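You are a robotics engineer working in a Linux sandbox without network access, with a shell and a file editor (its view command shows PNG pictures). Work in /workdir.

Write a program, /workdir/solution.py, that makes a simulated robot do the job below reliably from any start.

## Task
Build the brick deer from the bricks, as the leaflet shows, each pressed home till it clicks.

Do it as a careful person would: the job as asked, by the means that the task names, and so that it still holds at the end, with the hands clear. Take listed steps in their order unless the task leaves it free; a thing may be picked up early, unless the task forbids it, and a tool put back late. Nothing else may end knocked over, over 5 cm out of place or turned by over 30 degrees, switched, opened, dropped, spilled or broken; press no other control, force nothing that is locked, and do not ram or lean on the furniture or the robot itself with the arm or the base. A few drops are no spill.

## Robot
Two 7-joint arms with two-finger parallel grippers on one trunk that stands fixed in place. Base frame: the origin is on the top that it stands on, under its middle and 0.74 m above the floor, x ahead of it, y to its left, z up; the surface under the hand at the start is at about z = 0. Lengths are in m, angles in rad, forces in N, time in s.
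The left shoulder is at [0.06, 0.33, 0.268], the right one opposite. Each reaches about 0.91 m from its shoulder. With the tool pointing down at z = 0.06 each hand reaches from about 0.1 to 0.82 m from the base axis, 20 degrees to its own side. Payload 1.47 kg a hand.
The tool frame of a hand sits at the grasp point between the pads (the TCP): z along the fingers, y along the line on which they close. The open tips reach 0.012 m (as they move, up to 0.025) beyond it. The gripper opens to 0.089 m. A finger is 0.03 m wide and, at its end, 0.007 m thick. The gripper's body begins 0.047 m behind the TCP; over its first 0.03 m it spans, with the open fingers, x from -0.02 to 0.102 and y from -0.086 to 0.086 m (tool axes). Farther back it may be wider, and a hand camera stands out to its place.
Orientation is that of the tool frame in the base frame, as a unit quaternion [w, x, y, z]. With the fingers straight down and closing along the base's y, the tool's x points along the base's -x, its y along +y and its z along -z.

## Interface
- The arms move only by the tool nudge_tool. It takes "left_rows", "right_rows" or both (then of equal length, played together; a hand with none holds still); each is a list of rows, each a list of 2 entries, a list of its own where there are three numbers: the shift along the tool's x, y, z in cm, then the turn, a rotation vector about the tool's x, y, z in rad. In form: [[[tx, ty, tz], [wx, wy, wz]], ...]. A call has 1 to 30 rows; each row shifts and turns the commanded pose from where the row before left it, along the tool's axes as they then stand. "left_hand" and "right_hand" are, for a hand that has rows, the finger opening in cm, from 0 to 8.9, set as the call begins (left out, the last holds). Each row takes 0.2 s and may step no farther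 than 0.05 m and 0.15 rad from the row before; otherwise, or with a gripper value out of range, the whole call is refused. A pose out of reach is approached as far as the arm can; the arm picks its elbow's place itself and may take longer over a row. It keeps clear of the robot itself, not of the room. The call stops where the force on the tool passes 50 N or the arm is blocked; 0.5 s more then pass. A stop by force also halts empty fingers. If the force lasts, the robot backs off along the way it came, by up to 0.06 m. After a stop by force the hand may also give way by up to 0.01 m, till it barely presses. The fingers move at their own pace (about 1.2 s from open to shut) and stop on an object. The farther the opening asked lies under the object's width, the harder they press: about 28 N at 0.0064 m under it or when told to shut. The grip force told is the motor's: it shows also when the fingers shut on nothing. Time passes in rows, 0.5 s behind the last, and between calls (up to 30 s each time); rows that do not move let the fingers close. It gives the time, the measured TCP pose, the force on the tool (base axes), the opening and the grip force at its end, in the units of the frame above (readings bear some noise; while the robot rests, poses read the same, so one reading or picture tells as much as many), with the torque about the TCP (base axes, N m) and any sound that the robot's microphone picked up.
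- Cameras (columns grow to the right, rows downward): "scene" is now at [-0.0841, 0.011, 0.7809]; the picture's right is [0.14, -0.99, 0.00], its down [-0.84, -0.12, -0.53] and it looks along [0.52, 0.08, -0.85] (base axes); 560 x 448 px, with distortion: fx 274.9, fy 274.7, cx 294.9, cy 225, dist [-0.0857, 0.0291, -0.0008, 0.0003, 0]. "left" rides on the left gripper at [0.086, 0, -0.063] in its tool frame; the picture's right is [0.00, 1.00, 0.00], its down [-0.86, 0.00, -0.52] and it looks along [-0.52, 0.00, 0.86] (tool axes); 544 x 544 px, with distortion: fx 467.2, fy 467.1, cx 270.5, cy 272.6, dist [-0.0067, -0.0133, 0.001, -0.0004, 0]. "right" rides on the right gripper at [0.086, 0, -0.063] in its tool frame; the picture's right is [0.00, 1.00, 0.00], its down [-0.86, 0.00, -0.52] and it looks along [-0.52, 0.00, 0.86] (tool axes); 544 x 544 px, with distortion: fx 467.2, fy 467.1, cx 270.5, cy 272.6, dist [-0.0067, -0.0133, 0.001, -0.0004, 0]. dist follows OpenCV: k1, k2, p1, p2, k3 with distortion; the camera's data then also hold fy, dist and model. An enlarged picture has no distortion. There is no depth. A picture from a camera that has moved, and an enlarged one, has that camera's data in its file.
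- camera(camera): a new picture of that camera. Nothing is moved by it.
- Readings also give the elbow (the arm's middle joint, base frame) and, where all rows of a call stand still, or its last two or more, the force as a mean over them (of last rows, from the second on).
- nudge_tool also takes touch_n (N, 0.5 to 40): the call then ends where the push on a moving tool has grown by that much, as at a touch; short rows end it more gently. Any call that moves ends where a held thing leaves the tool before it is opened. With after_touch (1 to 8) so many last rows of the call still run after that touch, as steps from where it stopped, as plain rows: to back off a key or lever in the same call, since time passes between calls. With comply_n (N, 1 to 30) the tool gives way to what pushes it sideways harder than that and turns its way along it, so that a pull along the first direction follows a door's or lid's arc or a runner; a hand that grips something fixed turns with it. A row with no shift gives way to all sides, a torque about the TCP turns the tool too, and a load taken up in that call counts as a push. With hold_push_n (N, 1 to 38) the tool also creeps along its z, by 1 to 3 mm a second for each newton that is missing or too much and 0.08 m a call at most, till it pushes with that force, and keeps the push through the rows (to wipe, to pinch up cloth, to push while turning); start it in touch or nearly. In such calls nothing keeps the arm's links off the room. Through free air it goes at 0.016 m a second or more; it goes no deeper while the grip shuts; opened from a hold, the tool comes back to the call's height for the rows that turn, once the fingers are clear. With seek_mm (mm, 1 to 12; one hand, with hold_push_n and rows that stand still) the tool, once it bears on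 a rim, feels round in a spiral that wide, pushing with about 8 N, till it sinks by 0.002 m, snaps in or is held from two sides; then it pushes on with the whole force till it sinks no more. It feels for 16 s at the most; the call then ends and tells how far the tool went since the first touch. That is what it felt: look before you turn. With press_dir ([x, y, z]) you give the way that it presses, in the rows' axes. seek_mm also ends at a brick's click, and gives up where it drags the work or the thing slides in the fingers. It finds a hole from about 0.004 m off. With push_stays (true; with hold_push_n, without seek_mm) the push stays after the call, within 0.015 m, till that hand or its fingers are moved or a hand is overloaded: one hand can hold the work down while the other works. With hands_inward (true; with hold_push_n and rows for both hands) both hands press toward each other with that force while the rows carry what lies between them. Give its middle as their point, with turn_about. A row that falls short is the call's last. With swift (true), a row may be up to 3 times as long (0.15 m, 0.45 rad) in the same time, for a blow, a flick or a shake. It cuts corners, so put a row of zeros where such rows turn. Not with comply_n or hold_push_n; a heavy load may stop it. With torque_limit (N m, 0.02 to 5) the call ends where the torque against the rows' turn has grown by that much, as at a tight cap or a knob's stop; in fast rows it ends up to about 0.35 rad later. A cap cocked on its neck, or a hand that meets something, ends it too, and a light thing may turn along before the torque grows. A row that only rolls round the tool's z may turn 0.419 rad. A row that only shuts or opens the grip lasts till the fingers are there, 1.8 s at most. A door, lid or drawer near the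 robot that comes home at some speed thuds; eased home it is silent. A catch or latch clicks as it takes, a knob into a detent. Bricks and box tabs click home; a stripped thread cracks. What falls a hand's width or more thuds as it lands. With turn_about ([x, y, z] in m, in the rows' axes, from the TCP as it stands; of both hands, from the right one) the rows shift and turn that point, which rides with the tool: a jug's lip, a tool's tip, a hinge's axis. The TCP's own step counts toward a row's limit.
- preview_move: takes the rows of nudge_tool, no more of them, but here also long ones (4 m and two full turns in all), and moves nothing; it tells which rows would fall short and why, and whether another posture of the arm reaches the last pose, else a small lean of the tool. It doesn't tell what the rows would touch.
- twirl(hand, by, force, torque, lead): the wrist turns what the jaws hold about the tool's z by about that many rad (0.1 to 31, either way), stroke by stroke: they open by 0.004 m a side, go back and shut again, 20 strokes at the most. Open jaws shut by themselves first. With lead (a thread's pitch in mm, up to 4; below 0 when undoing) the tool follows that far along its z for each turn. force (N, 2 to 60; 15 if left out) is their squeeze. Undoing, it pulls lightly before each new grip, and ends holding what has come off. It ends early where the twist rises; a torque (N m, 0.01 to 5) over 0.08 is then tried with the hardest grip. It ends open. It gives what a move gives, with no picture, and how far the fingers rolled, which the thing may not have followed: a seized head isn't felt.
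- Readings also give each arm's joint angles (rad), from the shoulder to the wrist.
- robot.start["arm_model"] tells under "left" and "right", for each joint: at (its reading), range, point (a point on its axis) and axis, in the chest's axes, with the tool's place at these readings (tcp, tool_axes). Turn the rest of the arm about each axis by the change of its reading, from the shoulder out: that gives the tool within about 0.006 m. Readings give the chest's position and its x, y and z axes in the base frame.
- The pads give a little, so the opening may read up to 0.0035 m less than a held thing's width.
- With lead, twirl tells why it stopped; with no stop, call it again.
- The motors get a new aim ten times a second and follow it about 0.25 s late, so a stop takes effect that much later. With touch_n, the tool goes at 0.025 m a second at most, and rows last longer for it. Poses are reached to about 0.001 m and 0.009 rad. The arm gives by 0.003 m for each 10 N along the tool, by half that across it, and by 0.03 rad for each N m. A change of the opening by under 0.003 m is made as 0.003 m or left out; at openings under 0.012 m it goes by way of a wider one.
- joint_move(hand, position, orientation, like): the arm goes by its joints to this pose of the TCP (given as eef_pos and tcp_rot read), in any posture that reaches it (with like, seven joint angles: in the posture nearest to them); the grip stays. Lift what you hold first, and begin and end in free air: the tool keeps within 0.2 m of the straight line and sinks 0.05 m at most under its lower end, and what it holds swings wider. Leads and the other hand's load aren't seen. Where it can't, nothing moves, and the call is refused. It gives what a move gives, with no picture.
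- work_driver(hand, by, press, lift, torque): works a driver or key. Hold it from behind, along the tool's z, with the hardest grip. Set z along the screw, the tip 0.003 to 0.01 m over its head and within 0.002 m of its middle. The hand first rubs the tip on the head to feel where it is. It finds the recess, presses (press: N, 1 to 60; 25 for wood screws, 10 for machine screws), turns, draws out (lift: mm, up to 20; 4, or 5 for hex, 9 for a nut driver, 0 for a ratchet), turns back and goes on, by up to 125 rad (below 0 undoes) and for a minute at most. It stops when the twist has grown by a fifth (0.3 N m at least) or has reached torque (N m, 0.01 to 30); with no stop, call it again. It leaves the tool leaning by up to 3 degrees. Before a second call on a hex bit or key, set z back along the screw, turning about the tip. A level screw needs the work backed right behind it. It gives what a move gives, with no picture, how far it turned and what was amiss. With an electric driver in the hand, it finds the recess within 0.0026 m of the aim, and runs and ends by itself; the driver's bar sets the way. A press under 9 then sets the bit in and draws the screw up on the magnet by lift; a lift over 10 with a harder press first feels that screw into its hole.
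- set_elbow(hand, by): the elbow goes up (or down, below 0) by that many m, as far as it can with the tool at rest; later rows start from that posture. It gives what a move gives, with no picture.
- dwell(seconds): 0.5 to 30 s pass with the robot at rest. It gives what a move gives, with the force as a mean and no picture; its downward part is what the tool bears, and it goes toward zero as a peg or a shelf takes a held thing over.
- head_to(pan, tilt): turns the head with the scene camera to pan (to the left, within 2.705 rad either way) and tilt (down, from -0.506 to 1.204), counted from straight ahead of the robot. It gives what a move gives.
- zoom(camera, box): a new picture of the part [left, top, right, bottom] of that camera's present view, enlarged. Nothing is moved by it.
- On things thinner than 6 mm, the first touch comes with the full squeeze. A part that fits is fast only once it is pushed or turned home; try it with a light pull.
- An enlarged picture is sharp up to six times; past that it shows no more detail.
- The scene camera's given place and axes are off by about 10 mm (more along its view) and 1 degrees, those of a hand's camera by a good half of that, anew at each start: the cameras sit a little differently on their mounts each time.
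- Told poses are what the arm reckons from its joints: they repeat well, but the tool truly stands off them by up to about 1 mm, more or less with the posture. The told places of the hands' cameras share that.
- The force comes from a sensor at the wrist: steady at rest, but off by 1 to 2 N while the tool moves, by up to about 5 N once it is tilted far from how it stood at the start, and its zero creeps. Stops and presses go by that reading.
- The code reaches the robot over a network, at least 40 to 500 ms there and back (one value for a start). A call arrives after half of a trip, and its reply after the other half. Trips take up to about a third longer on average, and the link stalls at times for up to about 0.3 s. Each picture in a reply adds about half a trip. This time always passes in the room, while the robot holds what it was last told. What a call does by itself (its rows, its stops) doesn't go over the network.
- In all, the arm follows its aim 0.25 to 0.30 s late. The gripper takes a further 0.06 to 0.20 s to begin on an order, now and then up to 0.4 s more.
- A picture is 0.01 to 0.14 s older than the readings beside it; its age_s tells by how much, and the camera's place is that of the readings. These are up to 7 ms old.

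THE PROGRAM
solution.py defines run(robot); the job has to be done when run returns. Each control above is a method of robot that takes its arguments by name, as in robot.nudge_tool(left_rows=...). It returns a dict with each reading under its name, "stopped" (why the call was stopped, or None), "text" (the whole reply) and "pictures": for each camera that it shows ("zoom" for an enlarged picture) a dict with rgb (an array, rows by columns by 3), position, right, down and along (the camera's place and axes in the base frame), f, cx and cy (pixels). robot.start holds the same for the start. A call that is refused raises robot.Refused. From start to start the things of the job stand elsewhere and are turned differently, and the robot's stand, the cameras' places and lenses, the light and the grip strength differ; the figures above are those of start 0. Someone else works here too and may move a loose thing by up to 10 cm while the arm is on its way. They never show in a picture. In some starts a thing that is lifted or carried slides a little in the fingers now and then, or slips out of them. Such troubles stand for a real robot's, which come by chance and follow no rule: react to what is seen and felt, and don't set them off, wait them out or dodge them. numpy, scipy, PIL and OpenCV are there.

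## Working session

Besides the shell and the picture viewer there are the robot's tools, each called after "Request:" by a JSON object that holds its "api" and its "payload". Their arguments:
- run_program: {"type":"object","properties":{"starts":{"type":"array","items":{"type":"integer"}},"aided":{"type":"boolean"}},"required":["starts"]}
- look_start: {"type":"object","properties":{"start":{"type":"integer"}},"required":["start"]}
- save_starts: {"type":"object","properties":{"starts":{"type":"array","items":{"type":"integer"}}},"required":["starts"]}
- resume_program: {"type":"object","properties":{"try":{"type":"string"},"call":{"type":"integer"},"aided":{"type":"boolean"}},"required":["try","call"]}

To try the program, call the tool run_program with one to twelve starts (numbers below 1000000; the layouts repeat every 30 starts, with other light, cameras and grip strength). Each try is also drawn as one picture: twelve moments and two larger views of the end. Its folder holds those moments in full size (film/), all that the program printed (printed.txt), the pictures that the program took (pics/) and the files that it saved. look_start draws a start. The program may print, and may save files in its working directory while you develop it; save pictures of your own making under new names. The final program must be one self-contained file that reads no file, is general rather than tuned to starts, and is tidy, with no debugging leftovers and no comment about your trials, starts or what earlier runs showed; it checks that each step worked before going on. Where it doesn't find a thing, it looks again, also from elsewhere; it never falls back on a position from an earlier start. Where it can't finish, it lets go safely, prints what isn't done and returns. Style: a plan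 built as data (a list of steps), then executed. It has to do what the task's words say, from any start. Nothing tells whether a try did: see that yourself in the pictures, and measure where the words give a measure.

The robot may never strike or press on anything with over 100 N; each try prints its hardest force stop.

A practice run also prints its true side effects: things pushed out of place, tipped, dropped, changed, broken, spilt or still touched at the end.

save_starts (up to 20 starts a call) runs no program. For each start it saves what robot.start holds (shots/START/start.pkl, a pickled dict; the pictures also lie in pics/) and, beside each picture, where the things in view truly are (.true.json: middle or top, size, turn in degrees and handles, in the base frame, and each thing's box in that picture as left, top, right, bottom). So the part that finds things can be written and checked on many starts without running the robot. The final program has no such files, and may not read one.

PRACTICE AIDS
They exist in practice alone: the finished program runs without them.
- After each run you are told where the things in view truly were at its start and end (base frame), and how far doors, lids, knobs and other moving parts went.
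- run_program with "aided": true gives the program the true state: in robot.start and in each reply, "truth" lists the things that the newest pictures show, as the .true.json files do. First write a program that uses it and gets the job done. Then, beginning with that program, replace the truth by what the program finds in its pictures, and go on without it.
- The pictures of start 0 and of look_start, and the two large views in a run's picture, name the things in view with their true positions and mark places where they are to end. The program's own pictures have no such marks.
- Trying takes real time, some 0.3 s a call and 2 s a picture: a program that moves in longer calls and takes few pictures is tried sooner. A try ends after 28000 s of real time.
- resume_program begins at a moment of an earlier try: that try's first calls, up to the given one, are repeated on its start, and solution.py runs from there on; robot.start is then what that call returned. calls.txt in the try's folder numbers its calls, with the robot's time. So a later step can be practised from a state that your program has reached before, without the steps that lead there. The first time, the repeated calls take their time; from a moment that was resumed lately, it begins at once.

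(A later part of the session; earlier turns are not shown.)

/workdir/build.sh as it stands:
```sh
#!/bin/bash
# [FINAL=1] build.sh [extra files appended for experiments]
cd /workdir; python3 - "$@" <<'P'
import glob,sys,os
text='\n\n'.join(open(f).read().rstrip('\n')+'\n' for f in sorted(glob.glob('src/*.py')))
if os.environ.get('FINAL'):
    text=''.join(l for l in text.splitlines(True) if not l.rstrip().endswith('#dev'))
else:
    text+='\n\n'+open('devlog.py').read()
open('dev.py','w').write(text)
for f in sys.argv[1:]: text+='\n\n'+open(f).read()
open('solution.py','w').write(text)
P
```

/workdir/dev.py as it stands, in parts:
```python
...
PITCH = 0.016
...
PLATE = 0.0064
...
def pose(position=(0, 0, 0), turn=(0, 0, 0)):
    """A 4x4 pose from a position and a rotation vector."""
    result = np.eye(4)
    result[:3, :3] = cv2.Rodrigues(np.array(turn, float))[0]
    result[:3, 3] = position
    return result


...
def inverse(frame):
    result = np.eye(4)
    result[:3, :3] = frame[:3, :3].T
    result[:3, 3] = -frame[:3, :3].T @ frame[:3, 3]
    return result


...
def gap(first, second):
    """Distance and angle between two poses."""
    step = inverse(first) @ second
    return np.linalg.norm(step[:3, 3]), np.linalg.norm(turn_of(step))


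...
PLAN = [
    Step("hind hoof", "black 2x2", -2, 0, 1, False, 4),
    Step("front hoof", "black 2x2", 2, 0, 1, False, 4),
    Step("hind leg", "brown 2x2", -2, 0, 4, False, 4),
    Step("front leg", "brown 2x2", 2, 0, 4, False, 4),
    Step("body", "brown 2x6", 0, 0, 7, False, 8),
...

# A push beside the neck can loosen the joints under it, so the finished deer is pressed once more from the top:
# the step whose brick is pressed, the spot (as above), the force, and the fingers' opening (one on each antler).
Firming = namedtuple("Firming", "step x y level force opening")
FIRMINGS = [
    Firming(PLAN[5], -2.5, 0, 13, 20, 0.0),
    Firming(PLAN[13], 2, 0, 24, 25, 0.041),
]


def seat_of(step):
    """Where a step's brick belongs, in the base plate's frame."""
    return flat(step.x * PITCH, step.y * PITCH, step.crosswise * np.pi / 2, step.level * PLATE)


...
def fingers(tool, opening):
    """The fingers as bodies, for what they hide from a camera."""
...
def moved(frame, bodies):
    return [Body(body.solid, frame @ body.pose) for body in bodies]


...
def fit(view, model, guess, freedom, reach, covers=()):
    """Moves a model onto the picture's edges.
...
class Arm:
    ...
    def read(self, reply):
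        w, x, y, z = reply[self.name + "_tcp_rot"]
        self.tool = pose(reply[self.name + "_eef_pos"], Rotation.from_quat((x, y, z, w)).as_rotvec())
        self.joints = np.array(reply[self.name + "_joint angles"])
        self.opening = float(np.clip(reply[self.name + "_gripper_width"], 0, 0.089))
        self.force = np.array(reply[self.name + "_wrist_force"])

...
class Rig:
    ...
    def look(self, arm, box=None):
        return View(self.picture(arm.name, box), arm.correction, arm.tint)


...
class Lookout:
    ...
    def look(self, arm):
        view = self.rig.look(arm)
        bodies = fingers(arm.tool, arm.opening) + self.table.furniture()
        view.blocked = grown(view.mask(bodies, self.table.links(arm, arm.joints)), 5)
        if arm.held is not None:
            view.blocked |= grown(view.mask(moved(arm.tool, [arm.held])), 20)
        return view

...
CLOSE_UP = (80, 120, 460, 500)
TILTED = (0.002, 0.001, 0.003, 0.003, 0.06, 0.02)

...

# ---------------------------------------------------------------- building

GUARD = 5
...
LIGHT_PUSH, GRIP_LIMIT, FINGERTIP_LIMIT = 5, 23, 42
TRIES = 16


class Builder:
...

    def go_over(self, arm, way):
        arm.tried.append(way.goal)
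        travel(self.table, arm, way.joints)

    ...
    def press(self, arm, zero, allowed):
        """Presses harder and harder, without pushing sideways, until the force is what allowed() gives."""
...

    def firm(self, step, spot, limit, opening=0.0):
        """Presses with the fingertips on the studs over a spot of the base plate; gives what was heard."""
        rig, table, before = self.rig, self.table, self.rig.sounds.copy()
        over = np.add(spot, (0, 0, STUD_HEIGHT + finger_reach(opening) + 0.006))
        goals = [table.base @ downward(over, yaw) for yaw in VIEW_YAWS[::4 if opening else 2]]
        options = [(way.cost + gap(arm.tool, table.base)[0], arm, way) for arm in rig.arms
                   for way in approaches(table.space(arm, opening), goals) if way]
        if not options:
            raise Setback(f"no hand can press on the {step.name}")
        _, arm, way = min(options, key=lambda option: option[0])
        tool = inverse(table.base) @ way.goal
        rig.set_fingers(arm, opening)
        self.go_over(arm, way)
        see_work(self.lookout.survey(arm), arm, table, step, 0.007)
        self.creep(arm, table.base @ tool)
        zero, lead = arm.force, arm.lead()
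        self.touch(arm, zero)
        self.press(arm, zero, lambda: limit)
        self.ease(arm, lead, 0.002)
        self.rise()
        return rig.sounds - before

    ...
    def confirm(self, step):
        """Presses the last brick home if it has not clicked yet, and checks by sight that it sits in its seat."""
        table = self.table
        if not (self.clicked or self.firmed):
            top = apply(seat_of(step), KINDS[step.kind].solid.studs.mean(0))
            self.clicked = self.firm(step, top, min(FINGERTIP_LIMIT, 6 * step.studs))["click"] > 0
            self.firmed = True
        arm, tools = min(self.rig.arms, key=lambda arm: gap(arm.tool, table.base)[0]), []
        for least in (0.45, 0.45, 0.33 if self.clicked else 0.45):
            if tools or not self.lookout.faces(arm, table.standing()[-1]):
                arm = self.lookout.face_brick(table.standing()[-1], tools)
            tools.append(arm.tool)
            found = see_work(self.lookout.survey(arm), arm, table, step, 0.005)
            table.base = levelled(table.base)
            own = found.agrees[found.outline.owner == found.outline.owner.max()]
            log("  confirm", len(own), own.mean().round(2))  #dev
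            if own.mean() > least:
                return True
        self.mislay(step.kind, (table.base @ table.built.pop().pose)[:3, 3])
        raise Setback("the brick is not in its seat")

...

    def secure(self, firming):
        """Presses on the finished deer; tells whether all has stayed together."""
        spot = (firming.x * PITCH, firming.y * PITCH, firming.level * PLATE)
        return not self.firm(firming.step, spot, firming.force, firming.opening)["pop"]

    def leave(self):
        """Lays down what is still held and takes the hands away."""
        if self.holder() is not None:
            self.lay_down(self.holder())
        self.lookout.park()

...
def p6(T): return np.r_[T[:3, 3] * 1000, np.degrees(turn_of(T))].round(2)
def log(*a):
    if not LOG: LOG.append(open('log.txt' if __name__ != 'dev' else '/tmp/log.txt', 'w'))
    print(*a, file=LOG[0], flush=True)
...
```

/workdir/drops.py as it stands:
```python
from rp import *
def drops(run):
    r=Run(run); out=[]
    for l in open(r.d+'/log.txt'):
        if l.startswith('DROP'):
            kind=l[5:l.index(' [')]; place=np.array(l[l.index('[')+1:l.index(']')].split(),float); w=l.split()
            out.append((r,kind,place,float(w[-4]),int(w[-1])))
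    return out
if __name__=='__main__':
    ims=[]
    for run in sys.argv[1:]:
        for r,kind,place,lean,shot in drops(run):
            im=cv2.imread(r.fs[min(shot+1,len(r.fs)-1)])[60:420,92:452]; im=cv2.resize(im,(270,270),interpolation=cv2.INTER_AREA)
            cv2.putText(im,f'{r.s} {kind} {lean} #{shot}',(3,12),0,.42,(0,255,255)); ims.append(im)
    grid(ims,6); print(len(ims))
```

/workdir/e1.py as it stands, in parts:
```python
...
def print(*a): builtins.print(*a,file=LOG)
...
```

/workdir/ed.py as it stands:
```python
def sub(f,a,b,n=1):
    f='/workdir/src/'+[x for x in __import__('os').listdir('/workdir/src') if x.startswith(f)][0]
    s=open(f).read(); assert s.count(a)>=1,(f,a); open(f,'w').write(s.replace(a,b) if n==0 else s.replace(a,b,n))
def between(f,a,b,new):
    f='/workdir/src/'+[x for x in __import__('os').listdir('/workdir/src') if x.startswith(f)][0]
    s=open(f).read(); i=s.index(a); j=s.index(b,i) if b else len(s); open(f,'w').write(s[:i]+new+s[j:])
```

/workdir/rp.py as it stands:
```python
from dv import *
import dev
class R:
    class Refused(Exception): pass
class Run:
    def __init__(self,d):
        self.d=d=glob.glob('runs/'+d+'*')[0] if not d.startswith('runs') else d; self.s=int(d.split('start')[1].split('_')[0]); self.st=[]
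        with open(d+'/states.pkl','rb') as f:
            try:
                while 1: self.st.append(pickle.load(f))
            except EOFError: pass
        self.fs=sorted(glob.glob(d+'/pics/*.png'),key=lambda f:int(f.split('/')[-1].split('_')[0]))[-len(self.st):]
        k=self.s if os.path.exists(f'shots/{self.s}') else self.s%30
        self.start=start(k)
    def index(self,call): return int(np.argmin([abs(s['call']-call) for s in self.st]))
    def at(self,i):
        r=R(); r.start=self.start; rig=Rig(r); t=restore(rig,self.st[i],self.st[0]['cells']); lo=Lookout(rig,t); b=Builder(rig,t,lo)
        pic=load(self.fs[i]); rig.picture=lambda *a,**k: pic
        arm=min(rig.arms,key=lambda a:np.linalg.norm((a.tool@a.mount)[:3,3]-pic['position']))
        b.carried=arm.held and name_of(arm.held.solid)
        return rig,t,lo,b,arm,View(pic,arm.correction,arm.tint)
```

Request:
{"api": "resume_program", "payload": {"try": "038_start153", "call": 692}}

```text
start 153: the program ran to its end; ended at 1122 s after 50 calls; force stops 0; side effects: none; picture: runs/039_start153/film.png
truly, at the start (base frame, m): green base plate middle [0.522, 0.064, 0.005], turned 95.0 degrees; black two-by-two brick middle [0.306, -0.108, 0.012], turned 91.0 degrees; black two-by-two brick middle [0.707, -0.019, 0.012], turned -150.0 degrees; brown two-by-two brick middle [0.353, 0.263, 0.012], turned -179.0 degrees; brown two-by-two brick middle [0.669, -0.088, 0.012], turned 144.0 degrees; brown two-by-six brick middle [0.12, 0.097, 0.012], turned 101.0 degrees; white two-by-two sloped brick middle [0.502, -0.127, 0.012], turned 57.0 degrees; white two-by-two brick middle [0.395, -0.178, 0.012], turned -128.0 degrees; brown two-by-two brick middle [0.694,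 0.198, 0.012], turned 92.0 degrees; brown two-by-three brick middle [0.734, -0.178, 0.012], turned -4.0 degrees; brown two-by-four building plate middle [0.322, 0.071, 0.005], turned 48.0 degrees; beige one-by-two brick middle [0.808, -0.135, 0.012], turned -142.0 degrees; beige one-by-two brick middle [0.425, 0.039, 0.012], turned 155.0 degrees; beige one-by-four building plate middle [0.609, 0.154, 0.005], turned 95.0 degrees; beige one-by-four building plate middle [0.593, -0.108, 0.005], turned -62.0 degrees; leaflet middle [0.546, -0.338, 0.133], turned -179.0 degrees
truly, at the end (base frame, m): green base plate middle [0.512, 0.066, 0.005], turned 95.0 degrees; black two-by-two brick middle [0.509, 0.098, 0.018], turned 5.0 degrees; black two-by-two brick middle [0.515, 0.034, 0.018], turned -175.0 degrees; brown two-by-two brick middle [0.509, 0.098, 0.037], turned 95.0 degrees; brown two-by-two brick middle [0.515, 0.034, 0.037], turned -175.0 degrees; brown two-by-six brick middle [0.512, 0.066, 0.057], turned -85.0 degrees; white two-by-two sloped brick middle [0.514, 0.034, 0.076], turned 95.0 degrees; white two-by-two brick middle [0.509, 0.098, 0.076], turned 95.0 degrees; brown two-by-two brick middle [0.509, 0.098, 0.095], turned 95.0 degrees; brown two-by-three brick middle [0.508, 0.106, 0.114], turned 95.0 degrees; brown two-by-four building plate middle [0.508, 0.098, 0.127], turned -175.0 degrees; beige one-by-two brick middle [0.484, 0.096, 0.14], turned -85.0 degrees; beige one-by-two brick middle [0.532, 0.1, 0.14], turned -85.0 degrees; beige one-by-four building plate middle [0.484, 0.096, 0.152], turned 95.0 degrees; beige one-by-four building plate middle [0.532, 0.1, 0.153], turned 95.0 degrees
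firming the tail True
firming the left antler's top True
leave True
```

```bash
cd /workdir && cat runs/039_start153/log.txt | cut -c1-120 | awk '/press/{n++; if(n%3) next} {print}'; ls runs/039_start153/pics; cat t8.py | head -20
```

```text
resume
STEP firming the tail call 1
  travel left 1 0.01 [0.0343 0.0337]
  survey left 0 0 known 0 green 0.0
  seat [-0.36 -2.01  1.56  0.33] 0.62
   press [ 1.7 -1.6  8.8] [-0.22  0.18  0.1  -0.08  0.08 -0.  ] 20
   press [ 0.3 -1.2 14.1] [-0.01  0.1   0.2  -0.31 -0.34 -0.08] 20
   press [ 2.  -1.5 19.5] [-0.13  0.29  0.2  -0.23 -0.25  0.09] 20
STEP firming the left antler's top call 24
  travel left 1 0.12 [0.05 0.05]
  survey left 0 1 known 0 green 0.0
  seat [ 1.78  1.91  0.23 -0.77] 0.7
   press [ 1.9 -0.4  5.3] [ 0.59  0.05  0.6  -0.49 -0.02 -0.  ] 25
   press [ 3.6 -0.9  9.9] [ 0.51 -0.26  1.2  -0.64 -0.19 -0.  ] 25
   press [ 2.6 -0.3 16.9] [ 0.37  0.33  1.1  -0.41  0.07 -0.  ] 25
   press [ 3.4 -0.4 21.9] [ 0.57  0.25  1.4  -0.5   0.3  -0.  ] 25
STEP leave call 49
  travel left 1 0.03 [0.05 0.05]
751_left.json
751_left.png
755_left.json
755_left.png
779_left.json
779_left.png
from drops import *
ims=[]
for spec in sys.argv[1:]:
    s,n,w=map(int,spec.split(','))
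    r,kind,place,lean,shot=[d for d in drops(f'runs/025_start{s}') if d[4]==n][0]
    rig,t,lo,b,arm,_=r.at(shot+w); t.fallen={kind}; t.loose=[]; t.built=[]
    v=lo.look(arm); cov=off_green(v,t); bare=lo.bare_top(v)
    import dev
    got=[]; ex=dev.explain
    def spy(view,table,blob,bg):
        got.append((blob,bg)); return ex(view,table,blob,bg)
    dev.explain=spy; find_bricks(v,t,bare,cov); dev.explain=ex
    blob,bg=min(got,key=lambda g:np.linalg.norm(g[0].mean(0)-v.project(place))-len(g[0])**.5)
    yaws=main_directions(v,blob); pl=t.placings(v.ground(blob.mean(0),.012),yaws)
    G=sorted([(*slide_into(v,so,f,blob),so) for so,f in pl],key=lambda g:-g[0])
    print(spec,kind,len(pl),np.degrees(yaws),'inf',sum(g[0]==-np.inf for g in G))
    for val,f,so in G[:4]:
        ft=fit_lying(v,t,so,f,NEAR_EDGE,t.standing()); core=~grown(~v.mask([Body(so,f)]),1.5)
        print('   ',name_of(so),round(val,1),colour_of(v,Body(so,f),bg),np.percentile((v.smooth[core]/bg).mean(1),[15,50,85]).round(2),(-f[2,:3]).round(2),round(f[2,3],3),'fit',round(ft.support,2),round(merit(ft)),(-ft.pose[2,:3]).round(2))
    im=canvas(v); m=np.zeros(cov.shape,np.uint8); m[blob[:,1],blob[:,0]]=1
```

```bash
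cd /workdir && python3 - <<'P'
from ed import *
sub('80','''# ---------------------------------------------------------------- building
''','''def see_lean(view, arm, table, count):
    """The angle by which the upper bricks of the work lean, from the count-th on."""
    middle = pose(np.mean([body.pose[:3, 3] for body in table.built[count:]], 0))
    covers = fingers(arm.tool, arm.opening) + moved(table.base, table.built[:count])
    found = fit(view, moved(inverse(middle), table.built[count:]), table.base @ middle, LEANING, 0.003, covers)
    log("  lean", p6(inverse(table.base @ middle) @ found.pose), round(found.support, 2), len(found.agrees))  #dev
    return np.linalg.norm(found.pose[2, :2])


# ---------------------------------------------------------------- building
''')
sub('80','''TILTED = (''','''LEANING = (0.002, 0.002, 0.002, 0.03, 0.03, 0.03)
TILTED = (''')
P
./build.sh; cat > t54.py <<'P'
from rp import *
import dev
for d in sorted(glob.glob('runs/03[78]_*')):
    r=Run(d); out=[]
    for i,s in enumerate(r.st):
        if s['built']==14:
            rig,t,lo,b,arm,view=r.at(i)
            out.append(round(np.degrees(see_lean(view,arm,t,6)),2))
    print(d[5:],*out)
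P
python3 t54.py; tail -3 /tmp/log.txt
```

```text
037_start132 0.43 0.69 1.31 1.19
037_start133 0.34
037_start134 0.21
037_start135 0.75 0.56 0.34
037_start136 0.42
037_start137 0.62 0.95
037_start138 0.15
037_start139 0.2
037_start140 0.46
037_start141 0.19
037_start152 0.4 0.26 0.2
037_start158 0.41 0.32 0.45
038_start142 0.4 0.36 0.48
038_start143 0.25
038_start144 0.68
038_start145 0.59
038_start146 0.54
038_start147 0.08
038_start148 0.1
038_start149 0.35
038_start150 0.28
038_start151 0.29
038_start153 0.37 1.25
038_start154 0.44
  lean [ 1.43 -0.82  0.6  -0.34 -0.15 -0.18] 0.81 665
  lean [-0.21 -0.77  0.27 -1.24 -0.1   0.02] 0.8 659
  lean [-0.13 -0.23  0.26 -0.43 -0.09  0.18] 0.72 779
```

```bash
cd /workdir && python3 - <<'P'
from ed import *
between('80','def see_lean(','# ---------------------------------------------------------------- building','''def see_lean(view, arm, table, part):
    """The angle by which a part of the work, given as a slice of the plan, is seen to lean."""
    bodies, others = table.built[part], table.built[:part.start] + table.built[part.stop:]
    middle = pose(np.mean([body.pose[:3, 3] for body in bodies], 0))
    covers = fingers(arm.tool, arm.opening) + moved(table.base, others)
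    found = fit(view, moved(inverse(middle), bodies), table.base @ middle, LEANING, 0.003, covers)
    log("  lean", p6(inverse(table.base @ middle) @ found.pose), round(found.support, 2), len(found.agrees))  #dev
    return np.linalg.norm(found.pose[2, :2])


''')
between('15','# A push beside','def seat_of','''# A push beside the neck can loosen the joints under it, so the finished deer is pressed once more from the top:
# the step whose brick is pressed, the spot (as above), the force, the fingers' opening (one on each antler),
# and the part of the plan whose bricks have to stand upright after it.
Firming = namedtuple("Firming", "step x y level force opening part")
FIRMINGS = [
    Firming(PLAN[5], -2.5, 0, 13, 20, 0.0, slice(0, 6)),
    Firming(PLAN[13], 2, 0, 24, 25, 0.041, slice(6, 14)),
]


''')
between('80','    def secure(','    def leave(','''    def secure(self, firming):
        """Presses on the finished deer; tells whether all has stayed together and stands upright."""
        spot = (firming.x * PITCH, firming.y * PITCH, firming.level * PLATE)
        heard = self.firm(firming.step, spot, firming.force, firming.opening, to_click=False)
        arm = self.nearest_arm()
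        return not heard["pop"] and see_lean(self.lookout.look(arm), arm, self.table, firming.part) < MOST_LEAN

''')
sub('80','''    def firm(self, step, spot, limit, opening=0.0):''','''    def firm(self, step, spot, limit, opening=0.0, to_click=True):''')
sub('80','''        self.press(arm, zero, lambda: limit)
''','''        self.press(arm, zero, lambda: 0 if to_click and (rig.sounds - before)["click"] else limit)
''')
sub('80','''        arm, tools = min(self.rig.arms, key=lambda arm: gap(arm.tool, table.base)[0]), []
''','''        arm, tools = self.nearest_arm(), []
''')
sub('80','''    def go_over(self, arm, way):''','''    def nearest_arm(self):
        return min(self.rig.arms, key=lambda arm: gap(arm.tool, self.table.base)[0])

    def go_over(self, arm, way):''')
sub('80','''TRIES = 16
''','''MOST_LEAN = 0.017
TRIES = 16
''')
P
./build.sh; cat > t54.py <<'P'
from rp import *
import dev,re
for d in sorted(glob.glob('runs/0[23][5789]_*')):
    if int(d[5:8])<28 or d[5:8]=='039': continue
    L=open(d+'/log.txt').read(); m=[int(x) for x in re.findall(r'STEP (?:firming.*|taking.*) call (\d+)',L)]
    if len(m)<3 or m[0]==m[1]: continue
    r=Run(d); out=[]
    for i,s in enumerate(r.st):
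        if s['call']>m[0]:
            rig,t,lo,b,arm,view=r.at(i); f=FIRMINGS[int(s['call']>m[1])]; view=lo.look(arm)
            out+=[round(np.degrees(see_lean(view,arm,t,f.part)),2),open('/tmp/log.txt').read().split(']')[-1].strip()]
    print(d[5:],*out)
P
python3 t54.py
```

```text
028_start64 0.17 0.7 414 0.47 0.69 859
028_start75 0.49 0.8 415 1.06 0.8 851
028_start79 0.27 0.67 416 0.23 0.73 735
028_start83 0.12 0.73 415 0.79 0.79 748
029_start112 0.48 0.65 417 0.66 0.67 859
029_start92 0.2 0.67 412 0.24 0.67 735
035_start120 0.19 0.7 413 0.17 0.74 752
035_start126 0.47 0.79 415 0.26 0.8 734
037_start132 0.14 0.69 417 1.19 0.78 743
037_start135 0.23 0.76 208 0.34 0.78 753
037_start152 0.17 0.82 210 0.2 0.77 739
037_start158 0.25 0.77 415 0.45 0.77 845
038_start142 0.31 0.69 415 0.48 0.72 846
```

```bash
cd /workdir && ./build.sh && python3 -c "import solution"
```

```text
(no output)
```

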